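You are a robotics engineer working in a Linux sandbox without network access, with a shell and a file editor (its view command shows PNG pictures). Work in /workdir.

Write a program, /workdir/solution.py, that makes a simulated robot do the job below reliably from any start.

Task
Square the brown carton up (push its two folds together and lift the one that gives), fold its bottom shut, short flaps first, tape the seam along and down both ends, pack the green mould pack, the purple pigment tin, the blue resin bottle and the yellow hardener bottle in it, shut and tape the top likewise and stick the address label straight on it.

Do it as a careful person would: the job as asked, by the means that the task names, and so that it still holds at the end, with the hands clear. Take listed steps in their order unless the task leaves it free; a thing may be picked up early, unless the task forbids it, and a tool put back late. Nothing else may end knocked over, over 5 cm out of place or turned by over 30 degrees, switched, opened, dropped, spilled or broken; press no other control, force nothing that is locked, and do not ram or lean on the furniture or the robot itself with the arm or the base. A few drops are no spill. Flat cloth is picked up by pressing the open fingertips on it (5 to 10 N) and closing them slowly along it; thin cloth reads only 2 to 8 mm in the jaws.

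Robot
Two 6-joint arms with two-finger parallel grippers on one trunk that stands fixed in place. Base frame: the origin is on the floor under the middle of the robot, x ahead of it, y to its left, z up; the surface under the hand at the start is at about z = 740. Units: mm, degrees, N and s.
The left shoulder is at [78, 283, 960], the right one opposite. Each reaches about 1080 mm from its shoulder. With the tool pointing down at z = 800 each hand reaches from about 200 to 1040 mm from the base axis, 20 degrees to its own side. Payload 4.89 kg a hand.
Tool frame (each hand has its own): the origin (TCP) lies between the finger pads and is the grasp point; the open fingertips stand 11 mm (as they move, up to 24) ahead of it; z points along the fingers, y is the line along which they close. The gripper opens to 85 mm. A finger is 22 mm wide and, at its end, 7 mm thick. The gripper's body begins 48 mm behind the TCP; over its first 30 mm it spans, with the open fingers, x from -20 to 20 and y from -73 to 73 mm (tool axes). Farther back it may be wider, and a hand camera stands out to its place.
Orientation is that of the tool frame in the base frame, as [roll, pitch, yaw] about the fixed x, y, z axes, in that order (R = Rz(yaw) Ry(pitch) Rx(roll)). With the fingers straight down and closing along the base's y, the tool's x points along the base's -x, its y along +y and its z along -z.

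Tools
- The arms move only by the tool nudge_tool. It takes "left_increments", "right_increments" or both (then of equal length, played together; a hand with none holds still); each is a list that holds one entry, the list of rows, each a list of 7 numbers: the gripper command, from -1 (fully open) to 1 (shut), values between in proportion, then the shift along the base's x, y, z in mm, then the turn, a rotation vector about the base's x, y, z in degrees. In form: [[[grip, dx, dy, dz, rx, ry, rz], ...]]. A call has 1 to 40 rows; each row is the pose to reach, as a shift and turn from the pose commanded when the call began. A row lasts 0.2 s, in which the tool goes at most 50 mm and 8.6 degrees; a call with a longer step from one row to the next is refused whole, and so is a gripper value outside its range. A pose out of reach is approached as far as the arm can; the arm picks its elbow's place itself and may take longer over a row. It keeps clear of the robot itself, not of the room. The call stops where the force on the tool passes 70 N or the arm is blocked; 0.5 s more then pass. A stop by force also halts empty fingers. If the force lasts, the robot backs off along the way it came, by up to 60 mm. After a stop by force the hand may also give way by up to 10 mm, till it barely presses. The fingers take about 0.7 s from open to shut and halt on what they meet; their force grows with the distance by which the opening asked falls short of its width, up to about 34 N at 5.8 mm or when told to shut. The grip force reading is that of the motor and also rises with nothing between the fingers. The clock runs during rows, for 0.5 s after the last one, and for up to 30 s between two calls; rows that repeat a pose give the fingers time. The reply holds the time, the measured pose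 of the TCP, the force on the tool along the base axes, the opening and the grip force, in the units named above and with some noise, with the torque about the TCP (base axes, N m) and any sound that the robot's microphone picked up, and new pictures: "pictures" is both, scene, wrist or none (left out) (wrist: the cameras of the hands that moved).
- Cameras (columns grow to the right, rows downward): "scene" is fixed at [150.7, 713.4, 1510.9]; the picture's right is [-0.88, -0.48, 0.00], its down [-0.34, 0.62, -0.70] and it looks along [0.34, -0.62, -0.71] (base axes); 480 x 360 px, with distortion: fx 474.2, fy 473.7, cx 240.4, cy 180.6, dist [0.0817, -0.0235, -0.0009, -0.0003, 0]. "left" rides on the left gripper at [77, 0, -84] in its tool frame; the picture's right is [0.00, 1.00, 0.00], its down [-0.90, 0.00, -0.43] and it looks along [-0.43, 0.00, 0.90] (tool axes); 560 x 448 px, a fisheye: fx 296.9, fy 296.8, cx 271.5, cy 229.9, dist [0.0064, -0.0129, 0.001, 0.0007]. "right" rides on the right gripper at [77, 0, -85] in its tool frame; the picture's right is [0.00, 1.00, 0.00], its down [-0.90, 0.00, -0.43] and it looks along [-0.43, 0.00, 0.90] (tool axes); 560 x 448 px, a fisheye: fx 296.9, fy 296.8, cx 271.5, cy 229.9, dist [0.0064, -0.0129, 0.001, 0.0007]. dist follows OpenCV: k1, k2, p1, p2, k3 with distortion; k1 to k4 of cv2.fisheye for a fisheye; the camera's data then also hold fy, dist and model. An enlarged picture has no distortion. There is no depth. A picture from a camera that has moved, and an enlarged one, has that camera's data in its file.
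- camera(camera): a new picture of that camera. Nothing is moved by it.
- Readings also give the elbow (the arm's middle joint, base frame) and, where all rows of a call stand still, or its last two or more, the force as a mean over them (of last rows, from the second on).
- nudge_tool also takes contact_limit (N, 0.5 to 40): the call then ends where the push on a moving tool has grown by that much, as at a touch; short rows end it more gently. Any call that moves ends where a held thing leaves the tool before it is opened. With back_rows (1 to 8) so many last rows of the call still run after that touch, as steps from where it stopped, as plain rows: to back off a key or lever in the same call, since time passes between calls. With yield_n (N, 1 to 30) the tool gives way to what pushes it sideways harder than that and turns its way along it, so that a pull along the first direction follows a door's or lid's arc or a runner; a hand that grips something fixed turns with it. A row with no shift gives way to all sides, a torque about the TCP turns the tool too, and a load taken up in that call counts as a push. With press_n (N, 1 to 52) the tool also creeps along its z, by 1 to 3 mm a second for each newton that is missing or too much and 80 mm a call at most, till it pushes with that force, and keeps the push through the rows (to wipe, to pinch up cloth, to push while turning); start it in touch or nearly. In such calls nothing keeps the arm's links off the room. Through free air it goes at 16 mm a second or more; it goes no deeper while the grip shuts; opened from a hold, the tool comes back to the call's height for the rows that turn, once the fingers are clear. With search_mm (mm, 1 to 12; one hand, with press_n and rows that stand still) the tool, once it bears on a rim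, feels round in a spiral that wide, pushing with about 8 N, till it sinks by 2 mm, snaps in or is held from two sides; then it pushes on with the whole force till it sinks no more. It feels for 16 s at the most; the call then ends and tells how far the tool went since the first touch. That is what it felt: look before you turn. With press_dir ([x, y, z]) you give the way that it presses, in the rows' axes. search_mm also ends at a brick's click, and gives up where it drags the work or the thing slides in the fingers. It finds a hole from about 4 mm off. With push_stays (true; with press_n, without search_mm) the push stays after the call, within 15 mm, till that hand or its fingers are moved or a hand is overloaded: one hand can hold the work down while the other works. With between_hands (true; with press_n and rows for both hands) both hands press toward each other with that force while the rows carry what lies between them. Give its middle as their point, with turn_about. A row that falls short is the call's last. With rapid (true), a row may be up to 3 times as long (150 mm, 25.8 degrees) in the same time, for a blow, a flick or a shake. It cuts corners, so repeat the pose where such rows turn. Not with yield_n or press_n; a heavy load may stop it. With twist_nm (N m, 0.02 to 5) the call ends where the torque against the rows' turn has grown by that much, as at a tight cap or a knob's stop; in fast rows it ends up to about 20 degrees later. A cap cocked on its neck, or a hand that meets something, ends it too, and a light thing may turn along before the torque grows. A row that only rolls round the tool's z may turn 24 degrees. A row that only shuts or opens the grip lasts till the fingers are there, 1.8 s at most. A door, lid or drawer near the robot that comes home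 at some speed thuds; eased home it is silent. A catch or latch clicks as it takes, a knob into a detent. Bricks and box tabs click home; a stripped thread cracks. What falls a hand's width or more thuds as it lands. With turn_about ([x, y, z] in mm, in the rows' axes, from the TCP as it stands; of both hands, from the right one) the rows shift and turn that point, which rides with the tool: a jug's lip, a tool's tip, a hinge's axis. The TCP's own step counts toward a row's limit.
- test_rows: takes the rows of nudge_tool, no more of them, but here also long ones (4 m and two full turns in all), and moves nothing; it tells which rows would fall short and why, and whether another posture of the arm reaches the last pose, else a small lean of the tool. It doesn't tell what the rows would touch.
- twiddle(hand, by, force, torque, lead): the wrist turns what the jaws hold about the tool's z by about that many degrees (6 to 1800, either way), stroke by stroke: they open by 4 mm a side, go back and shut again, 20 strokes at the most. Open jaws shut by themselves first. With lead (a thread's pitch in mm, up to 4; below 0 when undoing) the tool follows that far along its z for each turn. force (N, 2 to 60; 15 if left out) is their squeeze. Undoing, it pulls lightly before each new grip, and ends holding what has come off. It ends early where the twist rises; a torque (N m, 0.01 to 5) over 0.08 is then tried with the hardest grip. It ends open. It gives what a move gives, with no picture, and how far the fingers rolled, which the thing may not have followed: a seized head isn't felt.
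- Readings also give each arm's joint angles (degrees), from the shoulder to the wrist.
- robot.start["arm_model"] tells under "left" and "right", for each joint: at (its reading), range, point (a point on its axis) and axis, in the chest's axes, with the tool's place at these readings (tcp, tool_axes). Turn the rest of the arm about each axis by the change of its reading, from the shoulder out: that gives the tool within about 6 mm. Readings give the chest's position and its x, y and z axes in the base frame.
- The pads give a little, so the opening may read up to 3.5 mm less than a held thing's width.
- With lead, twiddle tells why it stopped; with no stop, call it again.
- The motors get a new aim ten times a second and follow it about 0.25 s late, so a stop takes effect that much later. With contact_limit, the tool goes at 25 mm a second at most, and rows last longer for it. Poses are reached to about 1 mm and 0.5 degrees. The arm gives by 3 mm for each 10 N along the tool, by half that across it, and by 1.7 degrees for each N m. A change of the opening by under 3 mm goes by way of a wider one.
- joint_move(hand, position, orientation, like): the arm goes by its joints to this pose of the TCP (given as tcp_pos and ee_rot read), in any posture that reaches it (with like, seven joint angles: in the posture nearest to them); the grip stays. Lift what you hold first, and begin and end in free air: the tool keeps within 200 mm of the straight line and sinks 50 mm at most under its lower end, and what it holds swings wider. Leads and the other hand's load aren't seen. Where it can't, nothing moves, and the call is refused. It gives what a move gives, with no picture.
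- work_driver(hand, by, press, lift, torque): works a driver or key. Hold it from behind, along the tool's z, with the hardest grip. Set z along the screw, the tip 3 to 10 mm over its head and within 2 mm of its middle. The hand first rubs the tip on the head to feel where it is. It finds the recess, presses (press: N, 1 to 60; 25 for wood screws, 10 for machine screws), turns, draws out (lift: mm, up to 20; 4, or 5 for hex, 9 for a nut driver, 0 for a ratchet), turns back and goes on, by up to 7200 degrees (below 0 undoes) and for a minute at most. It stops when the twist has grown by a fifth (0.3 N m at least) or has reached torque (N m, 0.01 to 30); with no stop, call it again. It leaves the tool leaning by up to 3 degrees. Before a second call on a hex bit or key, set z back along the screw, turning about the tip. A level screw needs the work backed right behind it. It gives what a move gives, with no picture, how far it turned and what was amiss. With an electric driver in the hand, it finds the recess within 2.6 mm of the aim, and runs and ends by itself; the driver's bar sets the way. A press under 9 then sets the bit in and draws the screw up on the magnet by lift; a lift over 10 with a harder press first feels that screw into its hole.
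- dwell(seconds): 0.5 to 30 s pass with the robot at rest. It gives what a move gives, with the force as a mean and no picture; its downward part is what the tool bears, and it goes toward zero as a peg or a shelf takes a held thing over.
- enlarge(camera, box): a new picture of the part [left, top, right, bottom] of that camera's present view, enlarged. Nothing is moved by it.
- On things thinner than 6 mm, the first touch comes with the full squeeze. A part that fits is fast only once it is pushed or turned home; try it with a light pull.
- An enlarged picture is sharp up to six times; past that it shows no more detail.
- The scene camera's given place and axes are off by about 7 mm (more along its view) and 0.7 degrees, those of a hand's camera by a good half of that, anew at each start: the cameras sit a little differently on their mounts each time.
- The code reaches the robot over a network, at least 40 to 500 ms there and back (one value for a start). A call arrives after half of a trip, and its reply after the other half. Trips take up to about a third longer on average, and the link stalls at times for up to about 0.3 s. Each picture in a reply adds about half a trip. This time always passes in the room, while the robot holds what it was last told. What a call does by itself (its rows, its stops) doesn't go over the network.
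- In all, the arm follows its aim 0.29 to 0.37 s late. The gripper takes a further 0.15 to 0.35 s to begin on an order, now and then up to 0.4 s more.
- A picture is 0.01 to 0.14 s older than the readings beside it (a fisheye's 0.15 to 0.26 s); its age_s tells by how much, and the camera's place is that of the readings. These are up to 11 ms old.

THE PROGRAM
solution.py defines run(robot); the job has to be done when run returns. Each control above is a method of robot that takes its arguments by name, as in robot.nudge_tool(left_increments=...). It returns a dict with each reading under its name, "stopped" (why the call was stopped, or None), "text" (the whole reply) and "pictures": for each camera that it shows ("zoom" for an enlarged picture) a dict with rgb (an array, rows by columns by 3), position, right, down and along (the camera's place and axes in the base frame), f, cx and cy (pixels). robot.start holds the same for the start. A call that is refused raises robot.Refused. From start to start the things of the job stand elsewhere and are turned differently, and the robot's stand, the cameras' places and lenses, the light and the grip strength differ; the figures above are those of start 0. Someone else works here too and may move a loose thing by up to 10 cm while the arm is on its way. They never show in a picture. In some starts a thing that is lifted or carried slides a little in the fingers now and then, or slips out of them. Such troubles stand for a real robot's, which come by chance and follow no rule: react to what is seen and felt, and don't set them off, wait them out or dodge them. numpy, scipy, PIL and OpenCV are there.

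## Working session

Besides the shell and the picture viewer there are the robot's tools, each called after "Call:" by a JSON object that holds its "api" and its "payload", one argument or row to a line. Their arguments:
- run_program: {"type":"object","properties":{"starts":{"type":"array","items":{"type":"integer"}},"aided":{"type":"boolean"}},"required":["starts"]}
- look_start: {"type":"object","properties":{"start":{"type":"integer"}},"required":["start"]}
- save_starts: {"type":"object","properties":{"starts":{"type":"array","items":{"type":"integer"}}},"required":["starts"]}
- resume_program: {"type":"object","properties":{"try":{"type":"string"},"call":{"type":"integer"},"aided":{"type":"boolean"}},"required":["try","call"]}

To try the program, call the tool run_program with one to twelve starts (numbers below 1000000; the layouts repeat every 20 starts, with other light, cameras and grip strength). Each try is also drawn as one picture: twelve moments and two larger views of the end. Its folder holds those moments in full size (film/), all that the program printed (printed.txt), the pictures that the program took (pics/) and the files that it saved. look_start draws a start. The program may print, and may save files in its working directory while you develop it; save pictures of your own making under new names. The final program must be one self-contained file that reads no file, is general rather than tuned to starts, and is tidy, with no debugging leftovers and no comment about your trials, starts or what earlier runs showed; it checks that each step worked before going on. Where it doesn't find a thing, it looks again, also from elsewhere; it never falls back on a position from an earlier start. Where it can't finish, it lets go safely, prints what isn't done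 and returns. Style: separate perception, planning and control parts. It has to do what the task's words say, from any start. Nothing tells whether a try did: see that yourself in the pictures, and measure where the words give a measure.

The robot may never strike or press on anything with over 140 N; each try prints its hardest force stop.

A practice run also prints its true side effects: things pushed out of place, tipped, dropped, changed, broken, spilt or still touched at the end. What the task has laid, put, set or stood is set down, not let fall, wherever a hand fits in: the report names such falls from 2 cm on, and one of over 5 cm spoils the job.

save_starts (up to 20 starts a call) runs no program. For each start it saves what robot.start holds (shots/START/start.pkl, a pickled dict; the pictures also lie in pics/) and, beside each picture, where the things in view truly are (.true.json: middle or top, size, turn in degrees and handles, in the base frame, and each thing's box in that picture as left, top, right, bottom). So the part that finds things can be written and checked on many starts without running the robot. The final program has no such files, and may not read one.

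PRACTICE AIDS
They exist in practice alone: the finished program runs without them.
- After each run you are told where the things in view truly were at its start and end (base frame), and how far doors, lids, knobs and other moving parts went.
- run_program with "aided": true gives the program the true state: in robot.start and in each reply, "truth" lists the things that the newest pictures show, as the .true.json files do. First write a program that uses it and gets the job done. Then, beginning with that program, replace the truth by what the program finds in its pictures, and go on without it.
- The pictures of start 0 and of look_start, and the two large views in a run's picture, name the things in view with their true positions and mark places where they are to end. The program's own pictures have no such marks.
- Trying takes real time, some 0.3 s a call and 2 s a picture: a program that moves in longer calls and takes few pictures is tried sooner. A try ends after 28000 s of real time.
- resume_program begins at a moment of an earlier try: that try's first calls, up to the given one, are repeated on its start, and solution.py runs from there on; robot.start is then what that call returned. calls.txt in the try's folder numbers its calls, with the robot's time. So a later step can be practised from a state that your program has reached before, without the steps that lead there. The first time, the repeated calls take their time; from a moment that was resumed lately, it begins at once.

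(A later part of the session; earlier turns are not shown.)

View /workdir/v/a.png

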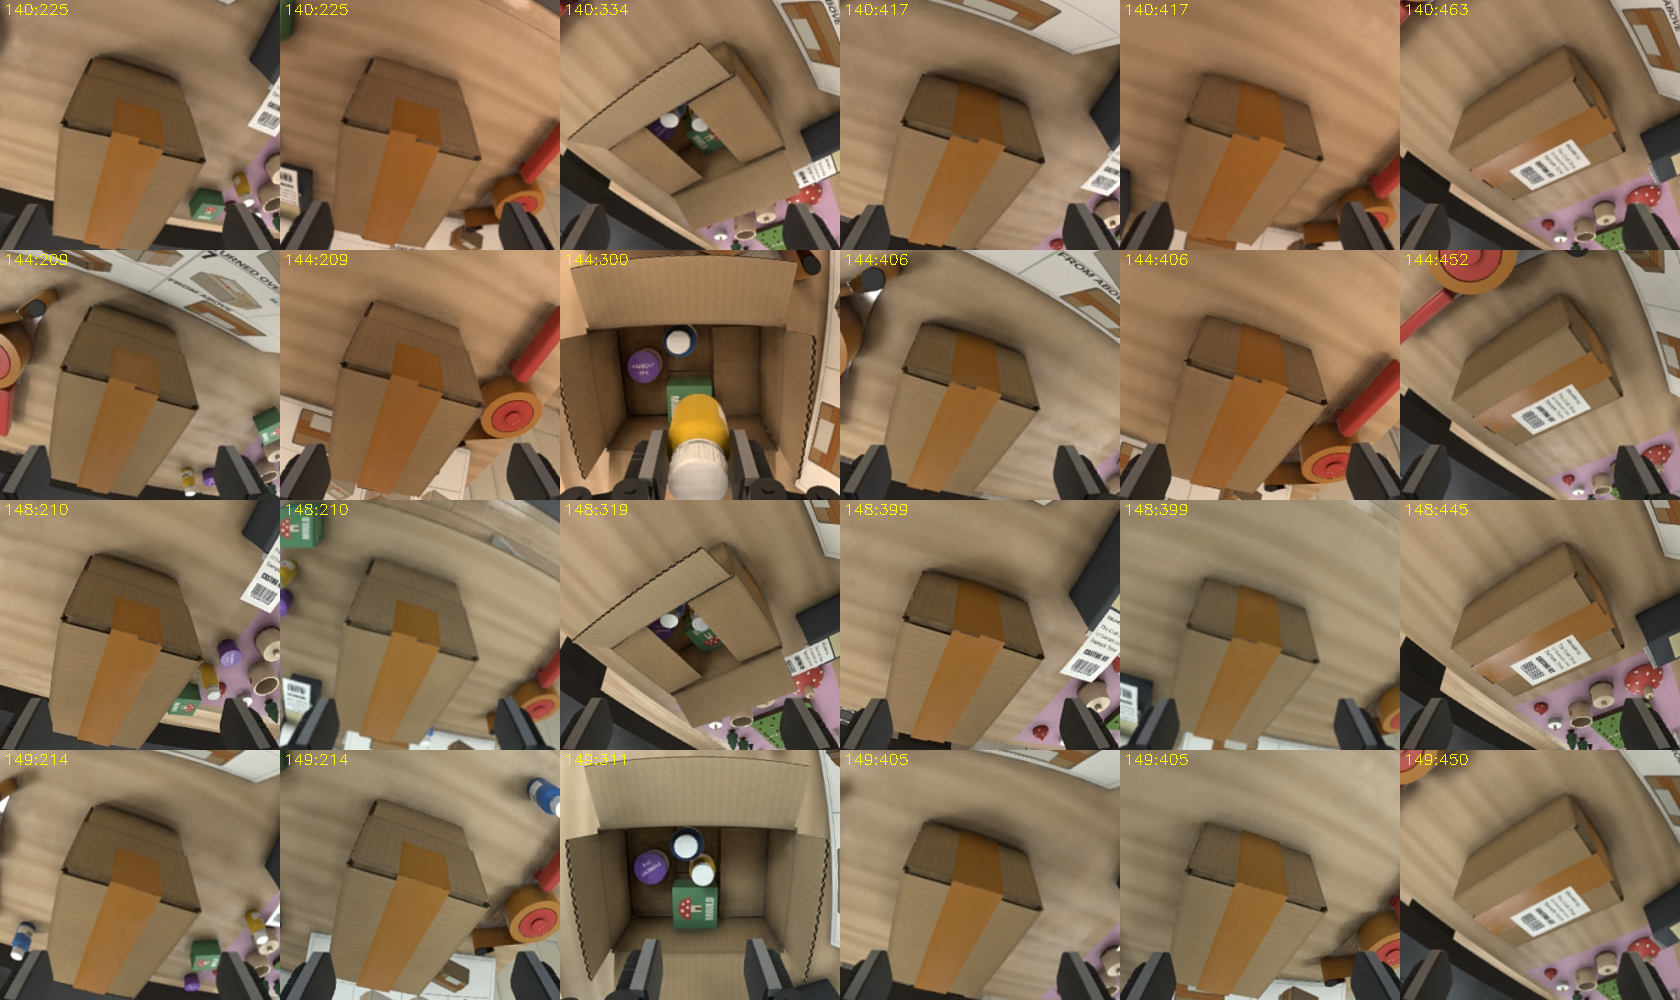

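Call:
{"api": "run_program", "payload": {
  "starts": [141,146,153,147]
}}

```text
start 141: the program ran to its end; ended at 926 s after 396 calls; force stops 0; side effects: none; picture: runs/069_start141/film.png
truly, at the start (base frame, mm): brown carton middle [447.0, 82.0, 742.0], turned -90.0 degrees; green mould pack middle [417.0, -212.0, 761.0], turned 111.0 degrees; brown carton inside top [402.0, 82.0, 808.0], turned -90.0 degrees; purple pigment tin middle [272.0, -282.0, 756.0], turned -17.0 degrees; blue resin bottle middle [498.0, -220.0, 780.0], turned 26.0 degrees; yellow hardener bottle middle [616.0, -124.0, 775.0], turned 17.0 degrees; address label middle [649.0, -198.0, 815.0], turned -106.0 degrees; red tape gun middle [538.0, 261.0, 769.0], turned -1.0 degrees; red cottage roof middle [582.0, -338.0, 771.0], turned -90.0 degrees; carton leaflet middle [811.0, 110.0, 873.0], turned -88.0 degrees; upper cottage storey middle [485.0, -308.0, 767.0], turned -110.0 degrees; label feeder middle [726.0, -220.0, 808.0], turned -106.0 degrees; lower cottage storey middle [407.0, -353.0, 763.0], turned -75.0 degrees; brown carton left top flap middle [527.0, 112.0, 748.0], turned to 0.0 degrees (shut 90.0, open 0.0); garden leaflet middle [776.0, -538.0, 873.0], turned -90.0 degrees; brown carton front top flap middle [531.0, 82.0, 742.0], turned to 0.0 degrees (shut 90.0, open 0.0)
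truly, at the end (base frame, mm): brown carton middle [513.0, 127.0, 792.0], turned 0.0 degrees; address label middle [515.0, 29.0, 845.0], turned -88.0 degrees; brown carton front top flap middle [513.0, 94.0, 843.0], turned to 90.4 degrees (shut 90.0, open 0.0); brown carton back top flap middle [519.0, 27.0, 843.0], turned to 90.3 degrees (shut 90.0, open 0.0); brown carton left top flap middle [452.0, 62.0, 838.0], turned to 92.7 degrees (shut 90.0, open 0.0); brown carton right top flap middle [579.0, 59.0, 838.0], turned to 92.3 degrees (shut 90.0, open 0.0); brown carton back wall middle [519.0, -7.0, 792.0], turned to 92.9 degrees (shut 90.0, open 0.0); brown carton left wall middle [419.0, 60.0, 792.0], turned to 87.1 degrees (shut 90.0, open 0.0); brown carton right wall middle [613.0, 60.0, 792.0], turned to 87.1 degrees (shut 90.0, open 0.0); red tape gun middle [541.0, 259.0, 769.0], turned -1.0 degrees; carton leaflet middle [811.0, 110.0, 873.0], turned -88.0 degrees; light switch rocker middle [935.0, 100.0, 1193.0], turned to 7.0 degrees (shut -7.0, open 7.0); upper cottage storey middle [485.0, -308.0, 767.0], turned -110.0 degrees; red turret top middle [332.0, -293.0, 754.0], turned -90.0 degrees; lower cottage storey middle [407.0, -353.0, 763.0], turned -75.0 degrees; label feeder middle [726.0, -220.0, 808.0], turned -106.0 degrees
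truly, parts that move: brown carton left top flap turns from 90 (shut) to 0 (open) degrees: 0 at the start, 0 to 153.9 on the way, 92.7 at the end; brown carton front top flap turns from 90 (shut) to 0 (open) degrees: 0 at the start, -112.7 to 90.5 on the way, 90.4 at the end; light switch rocker turns from -7 (shut) to 7 (open) degrees: 7 at the start, 7 to 7 on the way, 7 at the end; brown carton left wall turns from 90 (shut) to 0 (open) degrees: 2 at the start, 2 to 134.5 on the way, 87.1 at the end; brown carton left bottom flap turns from 90 (shut) to 0 (open) degrees: 0 at the start, 0 to 151.5 on the way, 89.6 at the end; brown carton back top flap turns from 90 (shut) to 0 (open) degrees: 0 at the start, -105.7 to 90.4 on the way, 90.3 at the end; brown carton back wall turns from 90 (shut) to 0 (open) degrees: 178 at the start, 45.5 to 178 on the way, 92.9 at the end; brown carton back bottom flap turns from 90 (shut) to 0 (open) degrees: 0 at the start, -0.7 to 90.5 on the way, 90 at the end

start 146: the program ran to its end; ended at 936 s after 409 calls; force stops 0; side effects: none; picture: runs/069_start146/film.png
truly, at the start (base frame, mm): brown carton middle [452.0, -28.0, 742.0], turned -125.0 degrees; green mould pack middle [574.0, -193.0, 761.0], turned 1.0 degrees; brown carton inside top [416.0, -2.0, 808.0], turned -125.0 degrees; purple pigment tin middle [245.0, -230.0, 756.0], turned 162.0 degrees; blue resin bottle middle [595.0, 67.0, 780.0], turned -66.0 degrees; yellow hardener bottle middle [242.0, 0.0, 775.0], turned 55.0 degrees; address label middle [616.0, -237.0, 815.0], turned -79.0 degrees; red cottage roof middle [532.0, -338.0, 771.0], turned -90.0 degrees; carton leaflet middle [767.0, 128.0, 873.0], turned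 -92.0 degrees; garden leaflet middle [726.0, -538.0, 873.0], turned -90.0 degrees; upper cottage storey middle [435.0, -308.0, 767.0], turned -110.0 degrees; brown carton left wall middle [470.0, -3.0, 748.0], turned to 2.0 degrees (shut 90.0, open 0.0); brown carton left bottom flap middle [404.0, 43.0, 748.0], turned to 0.0 degrees (shut 90.0, open 0.0); red tape gun middle [388.0, 258.0, 769.0], turned -1.0 degrees; brown carton left top flap middle [535.0, -49.0, 748.0], turned to 0.0 degrees (shut 90.0, open 0.0); light switch rocker middle [885.0, 100.0, 1193.0], turned to 7.0 degrees (shut -7.0, open 7.0)
truly, at the end (base frame, mm): brown carton middle [488.0, 126.0, 792.0], turned -1.0 degrees; address label middle [490.0, 28.0, 845.0], turned -89.0 degrees; brown carton front top flap middle [488.0, 93.0, 843.0], turned to 90.3 degrees (shut 90.0, open 0.0); brown carton back top flap middle [494.0, 25.0, 843.0], turned to 90.4 degrees (shut 90.0, open 0.0); brown carton right top flap middle [555.0, 57.0, 838.0], turned to 92.1 degrees (shut 90.0, open 0.0); brown carton left top flap middle [427.0, 61.0, 838.0], turned to 92.6 degrees (shut 90.0, open 0.0); brown carton back wall middle [494.0, -8.0, 792.0], turned to 93.0 degrees (shut 90.0, open 0.0); brown carton left wall middle [394.0, 60.0, 792.0], turned to 87.0 degrees (shut 90.0, open 0.0); brown carton right wall middle [588.0, 58.0, 792.0], turned to 87.0 degrees (shut 90.0, open 0.0); carton leaflet middle [767.0, 128.0, 873.0], turned -92.0 degrees; red tape gun middle [386.0, 258.0, 769.0], turned -1.0 degrees; light switch rocker middle [885.0, 100.0, 1193.0], turned to 7.0 degrees (shut -7.0, open 7.0); upper cottage storey middle [435.0, -308.0, 767.0], turned -110.0 degrees; red turret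 top middle [282.0, -293.0, 754.0], turned -90.0 degrees; label feeder middle [695.0, -222.0, 808.0], turned -79.0 degrees; lower cottage storey middle [357.0, -353.0, 763.0], turned -75.0 degrees
truly, parts that move: brown carton left wall turns from 90 (shut) to 0 (open) degrees: 2 at the start, 2 to 134.7 on the way, 87 at the end; brown carton left bottom flap turns from 90 (shut) to 0 (open) degrees: 0 at the start, 0 to 152.6 on the way, 89.6 at the end; brown carton left top flap turns from 90 (shut) to 0 (open) degrees: 0 at the start, 0 to 153.9 on the way, 92.6 at the end; light switch rocker turns from -7 (shut) to 7 (open) degrees: 7 at the start, 7 to 7 on the way, 7 at the end; brown carton back top flap turns from 90 (shut) to 0 (open) degrees: 0 at the start, -108.4 to 90.4 on the way, 90.4 at the end; brown carton back wall turns from 90 (shut) to 0 (open) degrees: 178 at the start, 45.3 to 178 on the way, 93 at the end; brown carton right wall turns from 90 (shut) to 0 (open) degrees: 2 at the start, 2 to 90.1 on the way, 87 at the end; door lever turns from 0 (shut) to 40 (open) degrees: -0 at the start, -0 to -0 on the way, -0 at the end

start 153: the program ran to its end; ended at 1127 s after 485 calls; force stops 0; side effects: none; picture: runs/069_start153/film.png
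truly, at the start (base frame, mm): brown carton middle [522.0, 211.0, 742.0], turned -84.0 degrees; green mould pack middle [367.0, -32.0, 761.0], turned -60.0 degrees; brown carton inside top [478.0, 206.0, 808.0], turned -84.0 degrees; purple pigment tin middle [537.0, -66.0, 756.0], turned 101.0 degrees; blue resin bottle middle [347.0, 164.0, 780.0], turned -3.0 degrees; yellow hardener bottle middle [350.0, 107.0, 775.0], turned -133.0 degrees; address label middle [676.0, -18.0, 815.0], turned -119.0 degrees; red tape gun middle [558.0, 433.0, 769.0], turned 5.0 degrees; label feeder middle [746.0, -56.0, 808.0], turned -119.0 degrees; red cottage roof middle [632.0, -188.0, 771.0], turned -90.0 degrees; upper cottage storey middle [535.0, -158.0, 767.0], turned -110.0 degrees; brown carton left top flap middle [599.0, 249.0, 748.0], turned to 0.0 degrees (shut 90.0, open 0.0); brown carton left wall middle [519.0, 241.0, 748.0], turned to 2.0 degrees (shut 90.0, open 0.0); brown carton front top flap middle [606.0, 219.0, 742.0], turned to 0.0 degrees (shut 90.0, open 0.0); carton leaflet middle [843.0, 279.0, 873.0], turned -90.0 degrees; brown carton back top flap middle [619.0, 90.0, 750.0], turned to 0.0 degrees (shut 90.0, open 0.0)
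truly, at the end (base frame, mm): brown carton middle [497.0, 254.0, 792.0], turned 13.0 degrees; address label middle [525.0, 159.0, 845.0], turned -77.0 degrees; brown carton left top flap middle [453.0, 177.0, 838.0], turned to 92.6 degrees (shut 90.0, open 0.0); brown carton right top flap middle [578.0, 203.0, 838.0], turned to 92.3 degrees (shut 90.0, open 0.0); brown carton back top flap middle [527.0, 158.0, 843.0], turned to 90.4 degrees (shut 90.0, open 0.0); brown carton front top flap middle [505.0, 222.0, 843.0], turned to 90.4 degrees (shut 90.0, open 0.0); brown carton left wall middle [422.0, 168.0, 792.0], turned to 87.0 degrees (shut 90.0, open 0.0); brown carton right wall middle [610.0, 212.0, 792.0], turned to 87.0 degrees (shut 90.0, open 0.0); brown carton back wall middle [534.0, 126.0, 792.0], turned to 93.0 degrees (shut 90.0, open 0.0); red tape gun middle [566.0, 435.0, 769.0], turned 5.0 degrees; carton leaflet middle [843.0, 279.0, 873.0], turned -90.0 degrees; red turret top middle [382.0, -143.0, 754.0], turned -90.0 degrees; upper cottage storey middle [535.0, -158.0, 767.0], turned -110.0 degrees; lower cottage storey middle [457.0, -203.0, 763.0], turned -75.0 degrees; light switch rocker middle [986.0, 250.0, 1193.0], turned to 7.0 degrees (shut -7.0, open 7.0); label feeder middle [746.0, -56.0, 808.0], turned -119.0 degrees
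truly, parts that move: brown carton left top flap turns from 90 (shut) to 0 (open) degrees: 0 at the start, 0 to 153.9 on the way, 92.6 at the end; brown carton left wall turns from 90 (shut) to 0 (open) degrees: 2 at the start, 2 to 134.7 on the way, 87 at the end; brown carton front top flap turns from 90 (shut) to 0 (open) degrees: 0 at the start, -115.9 to 90.4 on the way, 90.4 at the end; brown carton back top flap turns from 90 (shut) to 0 (open) degrees: 0 at the start, -105.1 to 90.4 on the way, 90.4 at the end; brown carton left bottom flap turns from 90 (shut) to 0 (open) degrees: 0 at the start, 0 to 157.5 on the way, 89.6 at the end; brown carton front bottom flap turns from 90 (shut) to 0 (open) degrees: 0 at the start, 0 to 90.5 on the way, 90 at the end; light switch rocker turns from -7 (shut) to 7 (open) degrees: 7 at the start, 7 to 7 on the way, 7 at the end; brown carton right wall turns from 90 (shut) to 0 (open) degrees: 2 at the start, 2 to 90.1 on the way, 87 at the end

start 147: the program ran to its end; ended at 1037 s after 409 calls; force stops 0; side effects: none; picture: runs/069_start147/film.png
truly, at the start (base frame, mm): brown carton middle [353.0, 8.0, 742.0], turned -76.0 degrees; green mould pack middle [411.0, -268.0, 761.0], turned -83.0 degrees; brown carton inside top [310.0, -3.0, 808.0], turned -76.0 degrees; purple pigment tin middle [237.0, -143.0, 756.0], turned 139.0 degrees; blue resin bottle middle [655.0, -331.0, 780.0], turned -73.0 degrees; yellow hardener bottle middle [512.0, -246.0, 775.0], turned 64.0 degrees; address label middle [614.0, -210.0, 815.0], turned -102.0 degrees; carton leaflet middle [727.0, 95.0, 873.0], turned -96.0 degrees; red cottage roof middle [532.0, -388.0, 771.0], turned -90.0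 degrees; upper cottage storey middle [435.0, -358.0, 767.0], turned -110.0 degrees; brown carton left top flap middle [423.0, 56.0, 748.0], turned to 0.0 degrees (shut 90.0, open 0.0); brown carton front top flap middle [434.0, 28.0, 742.0], turned to 0.0 degrees (shut 90.0, open 0.0); lower cottage storey middle [357.0, -403.0, 763.0], turned -75.0 degrees; red tape gun middle [382.0, 245.0, 769.0], turned 2.0 degrees; garden base middle [432.0, -588.0, 753.0], turned -90.0 degrees; light switch rocker middle [885.0, 50.0, 1193.0], turned to 7.0 degrees (shut -7.0, open 7.0)
truly, at the end (base frame, mm): brown carton middle [438.0, 100.0, 792.0], turned 0.0 degrees; address label middle [439.0, -1.0, 845.0], turned -89.0 degrees; brown carton front top flap middle [439.0, 66.0, 843.0], turned to 90.4 degrees (shut 90.0, open 0.0); brown carton back top flap middle [445.0, -1.0, 843.0], turned to 90.4 degrees (shut 90.0, open 0.0); brown carton right top flap middle [506.0, 32.0, 838.0], turned to 91.6 degrees (shut 90.0, open 0.0); brown carton left top flap middle [378.0, 34.0, 838.0], turned to 92.6 degrees (shut 90.0, open 0.0); brown carton back wall middle [446.0, -34.0, 792.0], turned to 93.0 degrees (shut 90.0, open 0.0); brown carton right wall middle [539.0, 33.0, 792.0], turned to 87.0 degrees (shut 90.0, open 0.0); brown carton left wall middle [345.0, 32.0, 792.0], turned to 87.0 degrees (shut 90.0, open 0.0); carton leaflet middle [727.0, 95.0, 873.0], turned -96.0 degrees; red tape gun middle [384.0, 245.0, 769.0], turned 2.0 degrees; light switch rocker middle [885.0, 50.0, 1193.0], turned to 7.0 degrees (shut -7.0, open 7.0); upper cottage storey middle [435.0, -358.0, 767.0], turned -110.0 degrees; red turret top middle [282.0, -343.0, 754.0], turned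 -90.0 degrees; lower cottage storey middle [357.0, -403.0, 763.0], turned -75.0 degrees
truly, parts that move: brown carton left top flap turns from 90 (shut) to 0 (open) degrees: 0 at the start, 0 to 153.8 on the way, 92.6 at the end; brown carton front top flap turns from 90 (shut) to 0 (open) degrees: 0 at the start, -105.4 to 90.4 on the way, 90.4 at the end; light switch rocker turns from -7 (shut) to 7 (open) degrees: 7 at the start, 7 to 7 on the way, 7 at the end; brown carton right wall turns from 90 (shut) to 0 (open) degrees: 2 at the start, 2 to 89.8 on the way, 87 at the end; brown carton back wall turns from 90 (shut) to 0 (open) degrees: 178 at the start, 45.4 to 178 on the way, 93 at the end; brown carton right bottom flap turns from 90 (shut) to 0 (open) degrees: -0 at the start, -0 to 160.8 on the way, 94.4 at the end; brown carton right top flap turns from 90 (shut) to 0 (open) degrees: -0 at the start, -0 to 152.7 on the way, 91.6 at the end; brown carton back bottom flap turns from 90 (shut) to 0 (open) degrees: 0 at the start, -0.4 to 90.4 on the way, 90 at the end
```

```bash
cd /workdir && for d in runs/069_*; do echo "$d: [$(cat $d/printed.txt)]"; cmp $d/solution.py solution.py; done; cmp solution.py good_067.py && echo same; python3 proof.py 069; grep -n "open(\|pickle\|truth\|^import\|^from\|print(" solution.py; grep -niE "start [0-9]|run [0-9]|trial|debug|todo|layout" solution.py
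```

```text
runs/069_start141: []
runs/069_start146: []
runs/069_start147: []
runs/069_start153: []
same
6:import contextlib
7:import functools
8:import itertools
9:import re
11:import cv2
12:import numpy as np
13:from scipy import ndimage
14:from scipy.optimize import least_squares
15:from scipy.spatial import ConvexHull
3030:            print(f"Stopped because {trouble}. Not done: {'; '.join(name for name, _ in steps[k:])}.")
```

View /workdir/v/a.png

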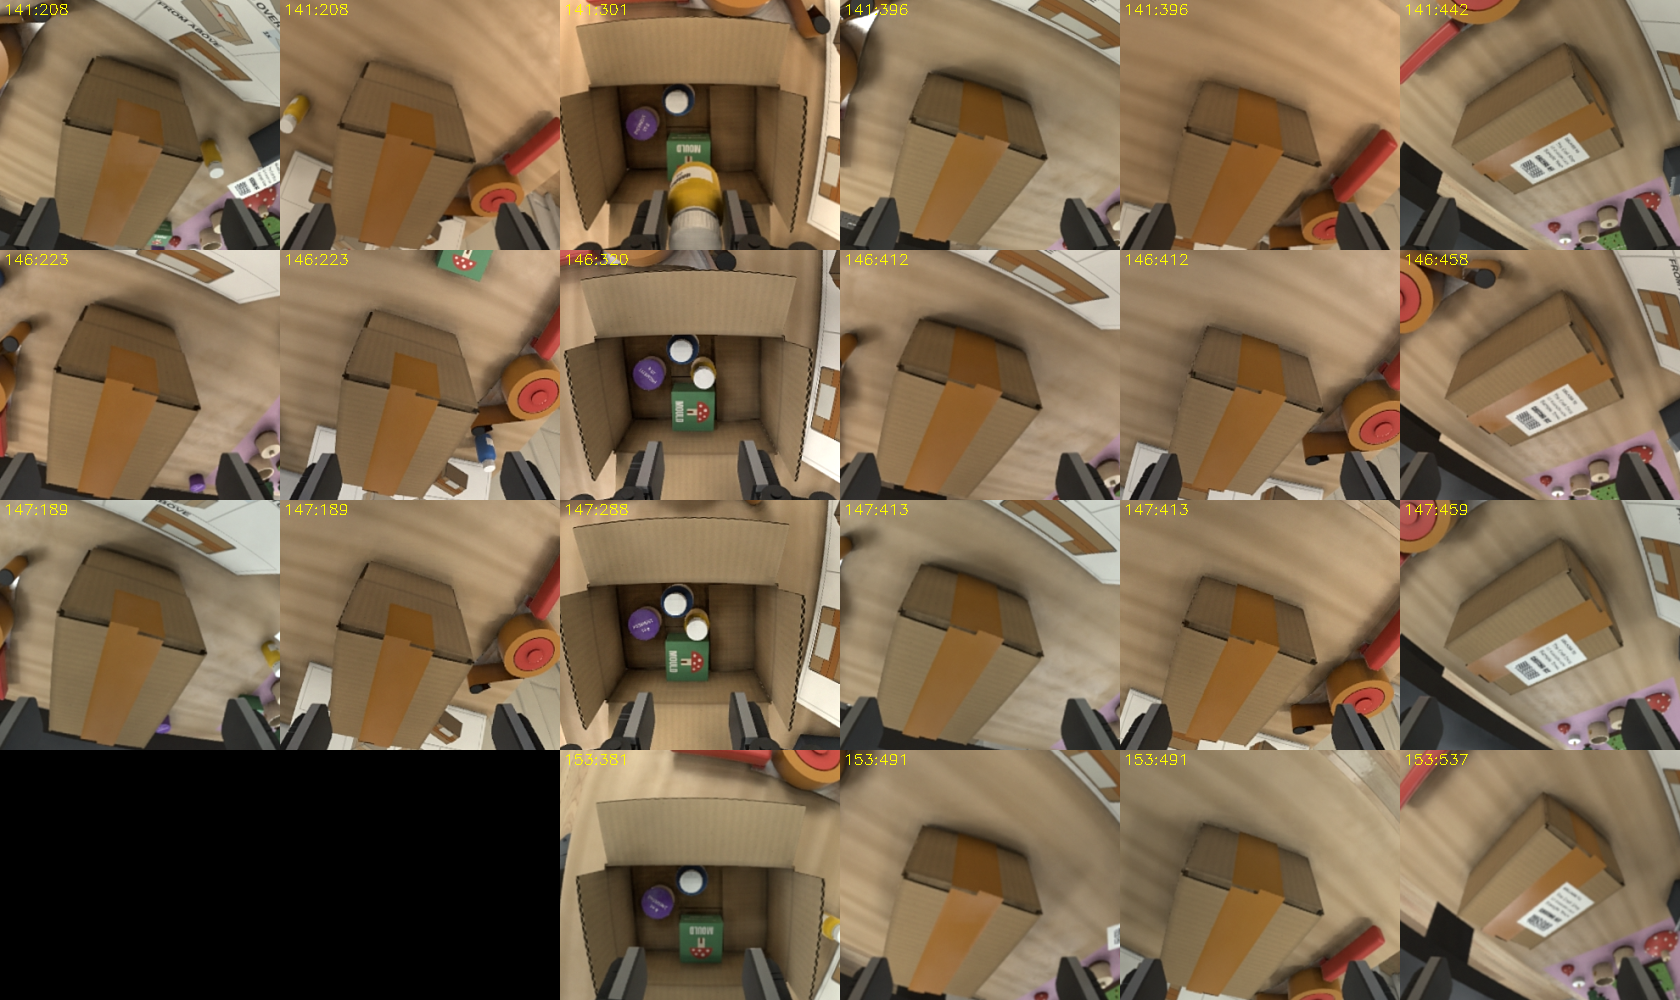

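```bash
cd /workdir && python3 - <<'E'
import glob,collections
for d in sorted(glob.glob('runs/06[789]_*')):
    S=collections.defaultdict(str)
    for f in sorted(glob.glob(d+'/pics/*_[lr]*.png')): n=f.split('/')[-1]; S[int(n[:3])]+=n[4]
    print(d[-3:],' '.join(f"{k}{'B' if len(v)==2 else v}" for k,v in S.items() if k>14))
E
```

```text
117 16B 19r 21r 35r 37l 47B 51B 67B 70B 79B 82B 92B 95B 104B 107B 116B 118r 121r 129r 131B 132r 186r 193B 195B 197B 206B 208B 217B 219B 227B 230r 232r 237r 244r 246r 248r 253r 260r 262r 264r 270r 276r 278r 280r 286r 292r 294B 303B 305B 314B 316B 324B 326r 328r 336r 341B 343B 345B 347B 350B 352B 354B 356r 358r 366r 368B 369r 419r 425B 427B 430r 441r 443B 444l 459l 471B
118 16B 19r 21r 34r 37l 47B 50B 66B 69B 78B 81B 92B 95B 104B 107B 116B 118r 121r 129r 131B 132r 185r 192B 194B 196B 206B 208B 217B 219B 226B 229r 231r 236r 243r 245r 247r 252r 259r 261r 263r 271B 273r 275r 277r 288r 290B 292r 294r 305r 307B 309r 311r 317r 323r 325r 327r 332r 339r 341B 350B 352B 361B 363r 365r 372r 374B 375r 425r 431B 433B 435r 447r 449B 450l 464l 477B
119 17B 20r 22r 36r 38r 41r 54r 57B 73B 76B 85B 88B 97B 100B 109B 112B 121B 123r 126r 134r 137B 138r 188r 195B 197B 199B 208B 210B 219B 221B 229B 231r 233r 239r 245r 247r 250r 255r 261r 264r 266r 271r 277r 280r 282r 287r 294r 296B 305B 307B 316B 318r 320r 327r 329B 330r 379r 385B 387B 390r 401r 403B 404l 419l 431B
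135 17B 20r 22r 35r 38l 50B 52B 69B 72B 82B 85B 94B 97B 106B 109B 118B 120B 130B 132r 135r 142r 145B 146r 196r 203B 205B 207B 216B 218B 226B 229B 236B 238r 240r 246r 252r 255r 257r 262r 268r 271r 273r 279B 281r 283r 286r 291r 297r 299r 302r 307r 313r 316B 324B 326B 335B 337r 339r 347r 349B 350r 398r 405B 407B 409r 420r 422B 423l 438l 450B
140 17B 20r 22r 36r 39r 41r 55r 57r 60r 73r 75l 85B 88B 103B 105B 115B 117B 127B 129B 139B 141B 151B 153r 155r 163r 166B 168r 218r 225B 227B 229B 238B 240B 249B 251B 259B 261r 263r 268r 275r 277r 279r 285r 291r 293r 295r 301r 307r 309r 311r 316r 323r 325B 334B 336B 345B 347r 349r 356r 359B 360r 411r 417B 419B 421r 433r 435B 436l 451l 463B
144 16B 19r 21r 35r 38r 40r 54r 57B 73B 75B 85B 88B 97B 100B 109B 112B 121B 123B 133B 135r 138r 145r 148B 149r 202r 209B 211B 213B 222B 224B 232B 235B 242B 244r 246r 252r 258r 260l 262l 268l 274l 276r 279r 284r 290r 292r 295r 300r 306r 309B 317B 319B 328B 330B 339B 341r 343r 350r 352B 353r 400r 406B 408B 410r 422r 424B 425l 439l 452B
148 17B 20r 22r 36r 38r 41r 54r 57r 59r 72r 75B 90B 93B 102B 105B 114B 116B 126B 128B 138B 140r 142r 150r 154B 155r 204r 210B 212B 215B 223B 226B 234B 236B 244B 246r 248r 254r 260r 262r 264r 270r 276r 278r 280r 286r 292r 294r 296r 302r 308r 310B 319B 321B 330B 332r 334r 342r 345B 346r 392r 399B 401B 403r 414r 416B 417l 433l 445B
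149 16B 19r 21r 31B 34r 36r 50r 52r 55r 68r 70B 85B 88B 98B 100B 110B 113B 122B 124B 134B 136r 138r 146r 150B 151r 207r 214B 216B 218B 227B 229B 237B 240B 247B 249r 251r 257r 263r 265l 267l 273l 279l 281r 284r 289r 295r 297r 300r 305r 311r 314B 322B 324B 333B 335r 337r 345r 348B 349r 398r 405B 407B 409r 420r 422B 423l 438l 450B
141 16B 19r 21r 34r 37r 39r 53r 55l 66B 69B 84B 87B 96B 99B 109B 112B 121B 123B 133B 135r 137r 145r 148B 149r 202r 208B 211B 213B 221B 224B 233B 235B 243B 245r 247r 253r 259r 261l 263l 269l 275l 277r 279r 285r 291r 293r 295r 301r 307r 309B 318B 320B 329B 331r 333r 341r 343B 344r 390r 396B 399B 401r 412r 414B 415l 430l 442B
146 16B 19r 21r 35r 38r 40r 55r 59l 69B 71B 87B 90B 99B 102B 111B 114B 123B 125B 135B 137B 147B 149r 151r 159r 162B 163r 166B 167r 216r 223B 225B 227B 235B 238B 246B 249B 256B 258r 260r 266r 272r 274l 276l 282l 288l 290r 292r 298r 304r 306r 308r 314r 320r 322B 331B 333B 342B 344r 346r 353r 356B 358r 360B 361r 406r 412B 414B 416r 428r 430B 431l 445l 458B
147 17B 20r 22r 36r 39B 56B 59B 69B 72B 82B 85B 95B 97B 107B 109r 112r 120r 123B 125r 127B 128r 183r 189B 192B 194B 203B 205B 214B 216B 223B 226r 228r 233r 240r 242r 244r 249r 256r 258r 260r 265r 272r 274r 276r 281r 288r 290B 299B 301B 310B 312r 314r 321r 322r 329B 331B 339B 341r 344r 351r 354B 355r 407r 413B 415B 417r 429r 431B 432l 446l 459B
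153 16B 19r 21r 35r 37r 40r 52r 55r 57r 70r 73r 75r 84B 87r 89r 93B 95r 98B 101r 105B 107r 110B 125r 128B 130l 139B 142B 155B 158B 168B 170B 180B 183B 192B 194B 203B 205r 207r 215r 221B 223B 226B 228B 230B 232B 235B 237r 239r 246r 249B 250r 295r 301B 303B 305B 314B 316B 324B 327B 334B 336r 338r 343r 350r 352r 354r 359r 366r 368r 370r 375r 381r 383l 386l 391l 397l 399B 408B 410B 418B 420r 423r 430r 434B 435r 485r 491B 493B 495r 507r 509B 510l 524l 537B
```

```bash
cd /workdir && cat > t1.py <<'E'
import glob,cv2,numpy as np,sys
def sheet(out,items,cols=6,size=(300,240)):
    ims=[]
    for run,names in items:
        for n in names.split():
            f=glob.glob(f'runs/06[789]_start{run}/pics/{int(n[:-1]):03d}_{n[-1]}*.png')[0]
            im=cv2.resize(cv2.imread(f),size,interpolation=cv2.INTER_AREA); im=np.clip(im*(150/np.percentile(im,80)),0,255).astype(np.uint8)
            cv2.putText(im,f'{run}:{n}',(3,16),0,.6,(0,255,255),2); ims.append(im)
    while len(ims)%cols: ims.append(ims[0]*0)
    cv2.imwrite(out,np.vstack([np.hstack(ims[i:i+cols]) for i in range(0,len(ims),cols)]))
sheet('v/a.png',[(153,'73r 75r 84r 87r 89r 93r 95r 98r 101r 105r 107r 110r 125r 128r 207r 215r 221l 237r 301l 301r 391l 397l 408l 408r')])
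sheet('v/b.png',[(117,'326r 336r 341l 343l 356r 292r'),(135,'271r 273r 279r 281r 283r 286r'),(149,'19r 21r 31r 34r 36r 50r'),(147,'314r 321r 322r 329r 339r 341r')])
sheet('v/c.png',[(117,'292r'),(118,'339r'),(140,'323r'),(144,'306r'),(148,'308r'),(141,'307r')],3,(420,336))
E
python3 t1.py
```

```text
(no output)
```

View /workdir/v/a.png

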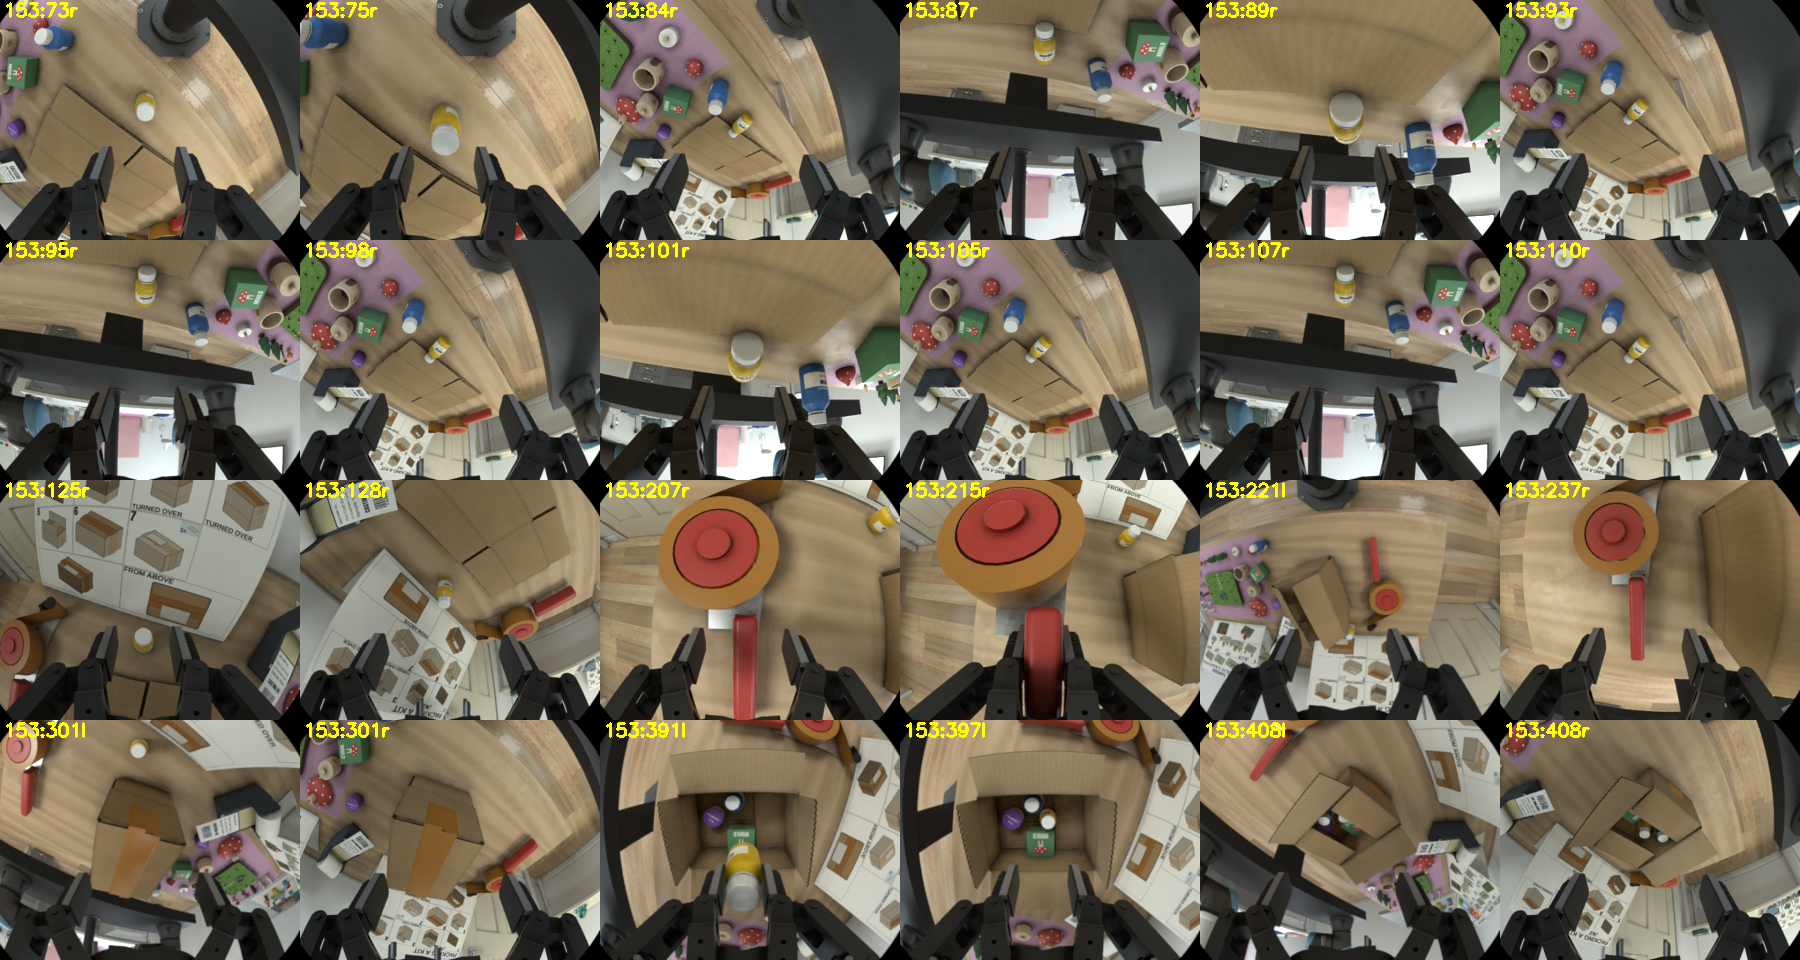

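View /workdir/v/b.png

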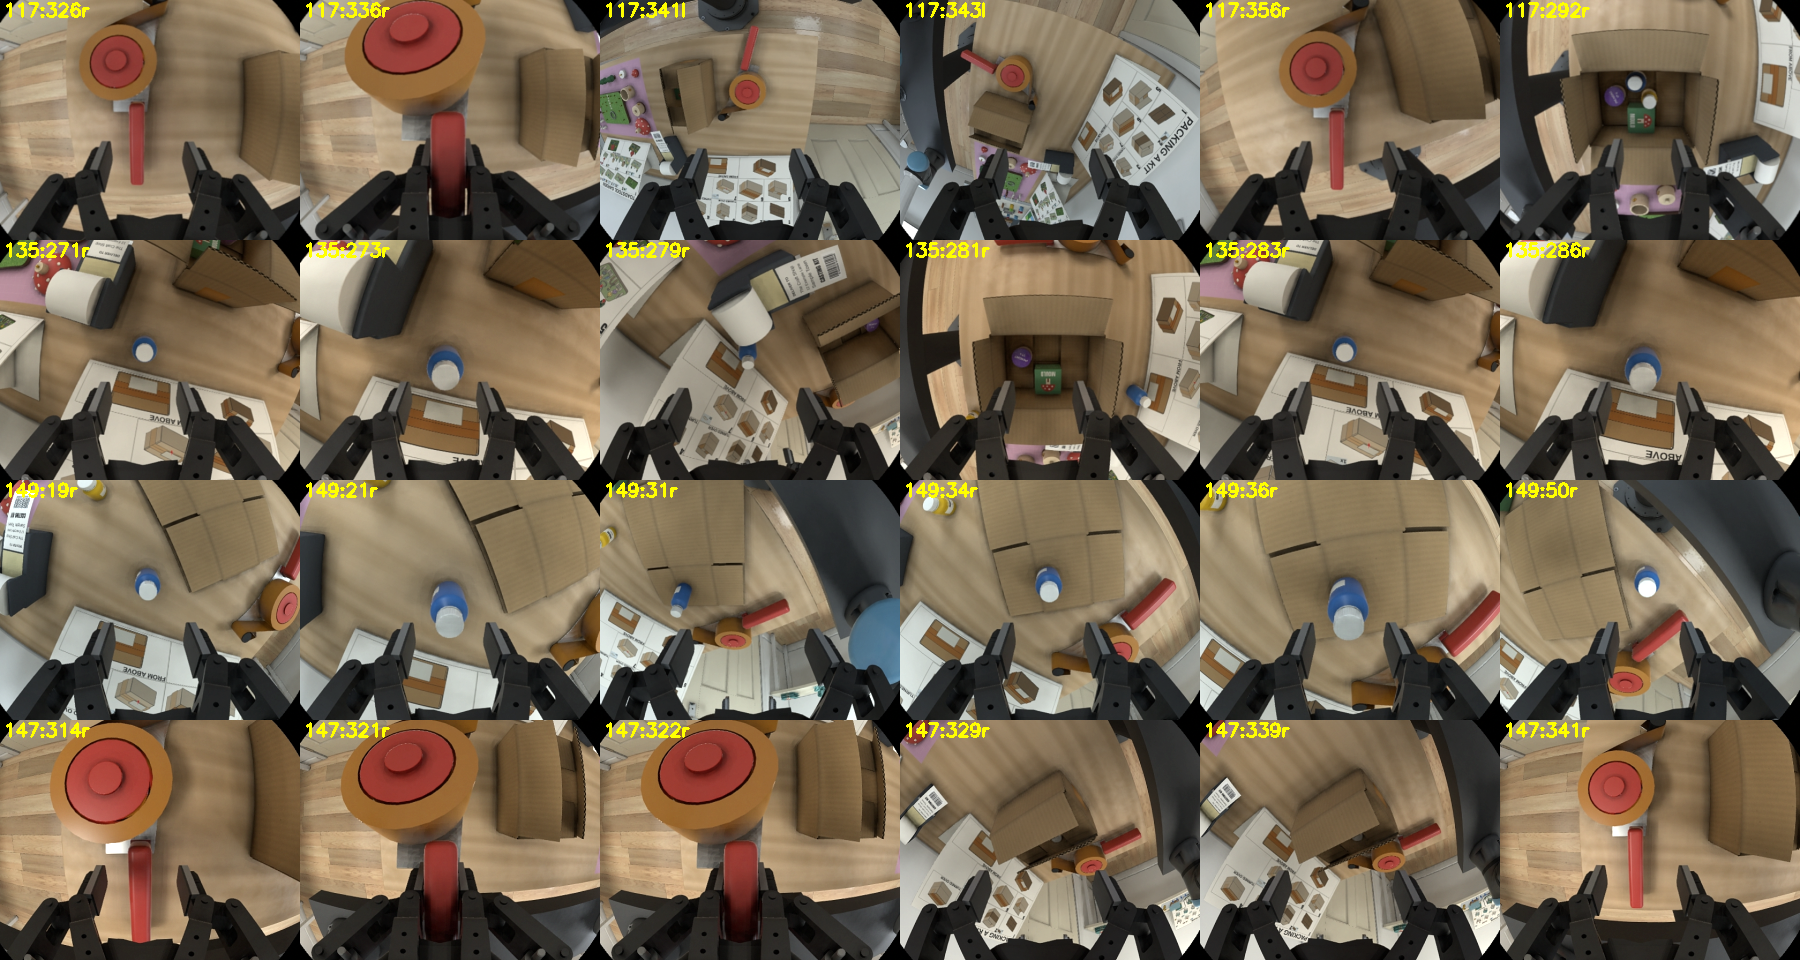

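View /workdir/v/c.png

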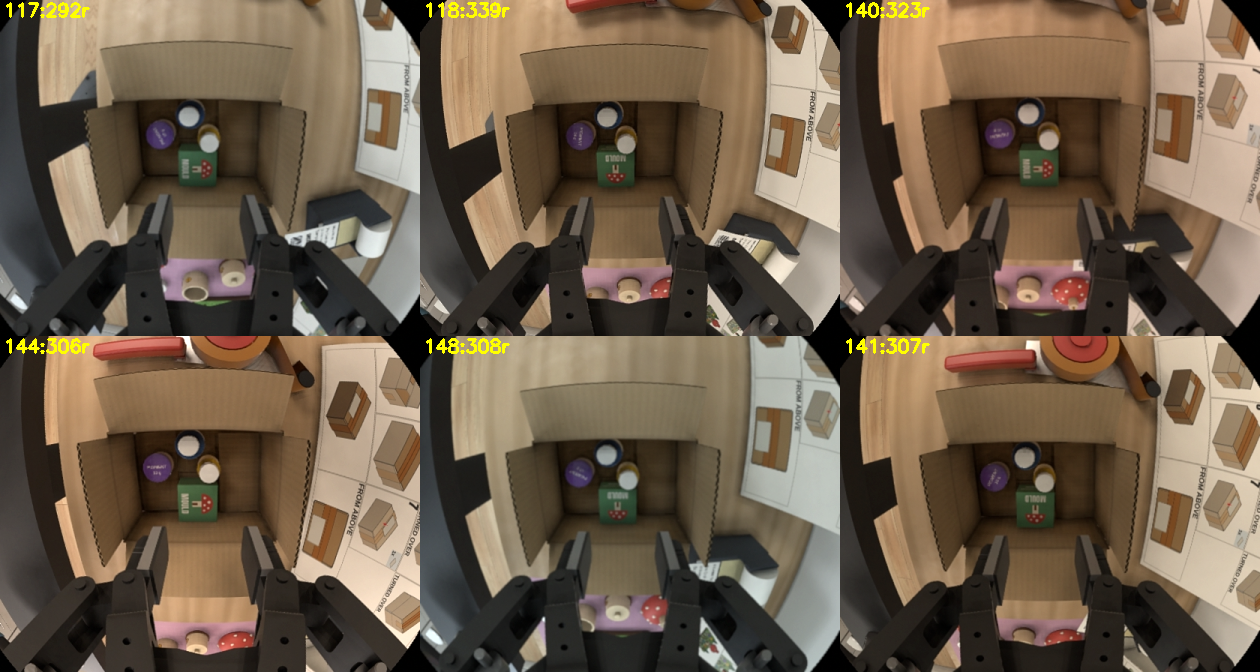

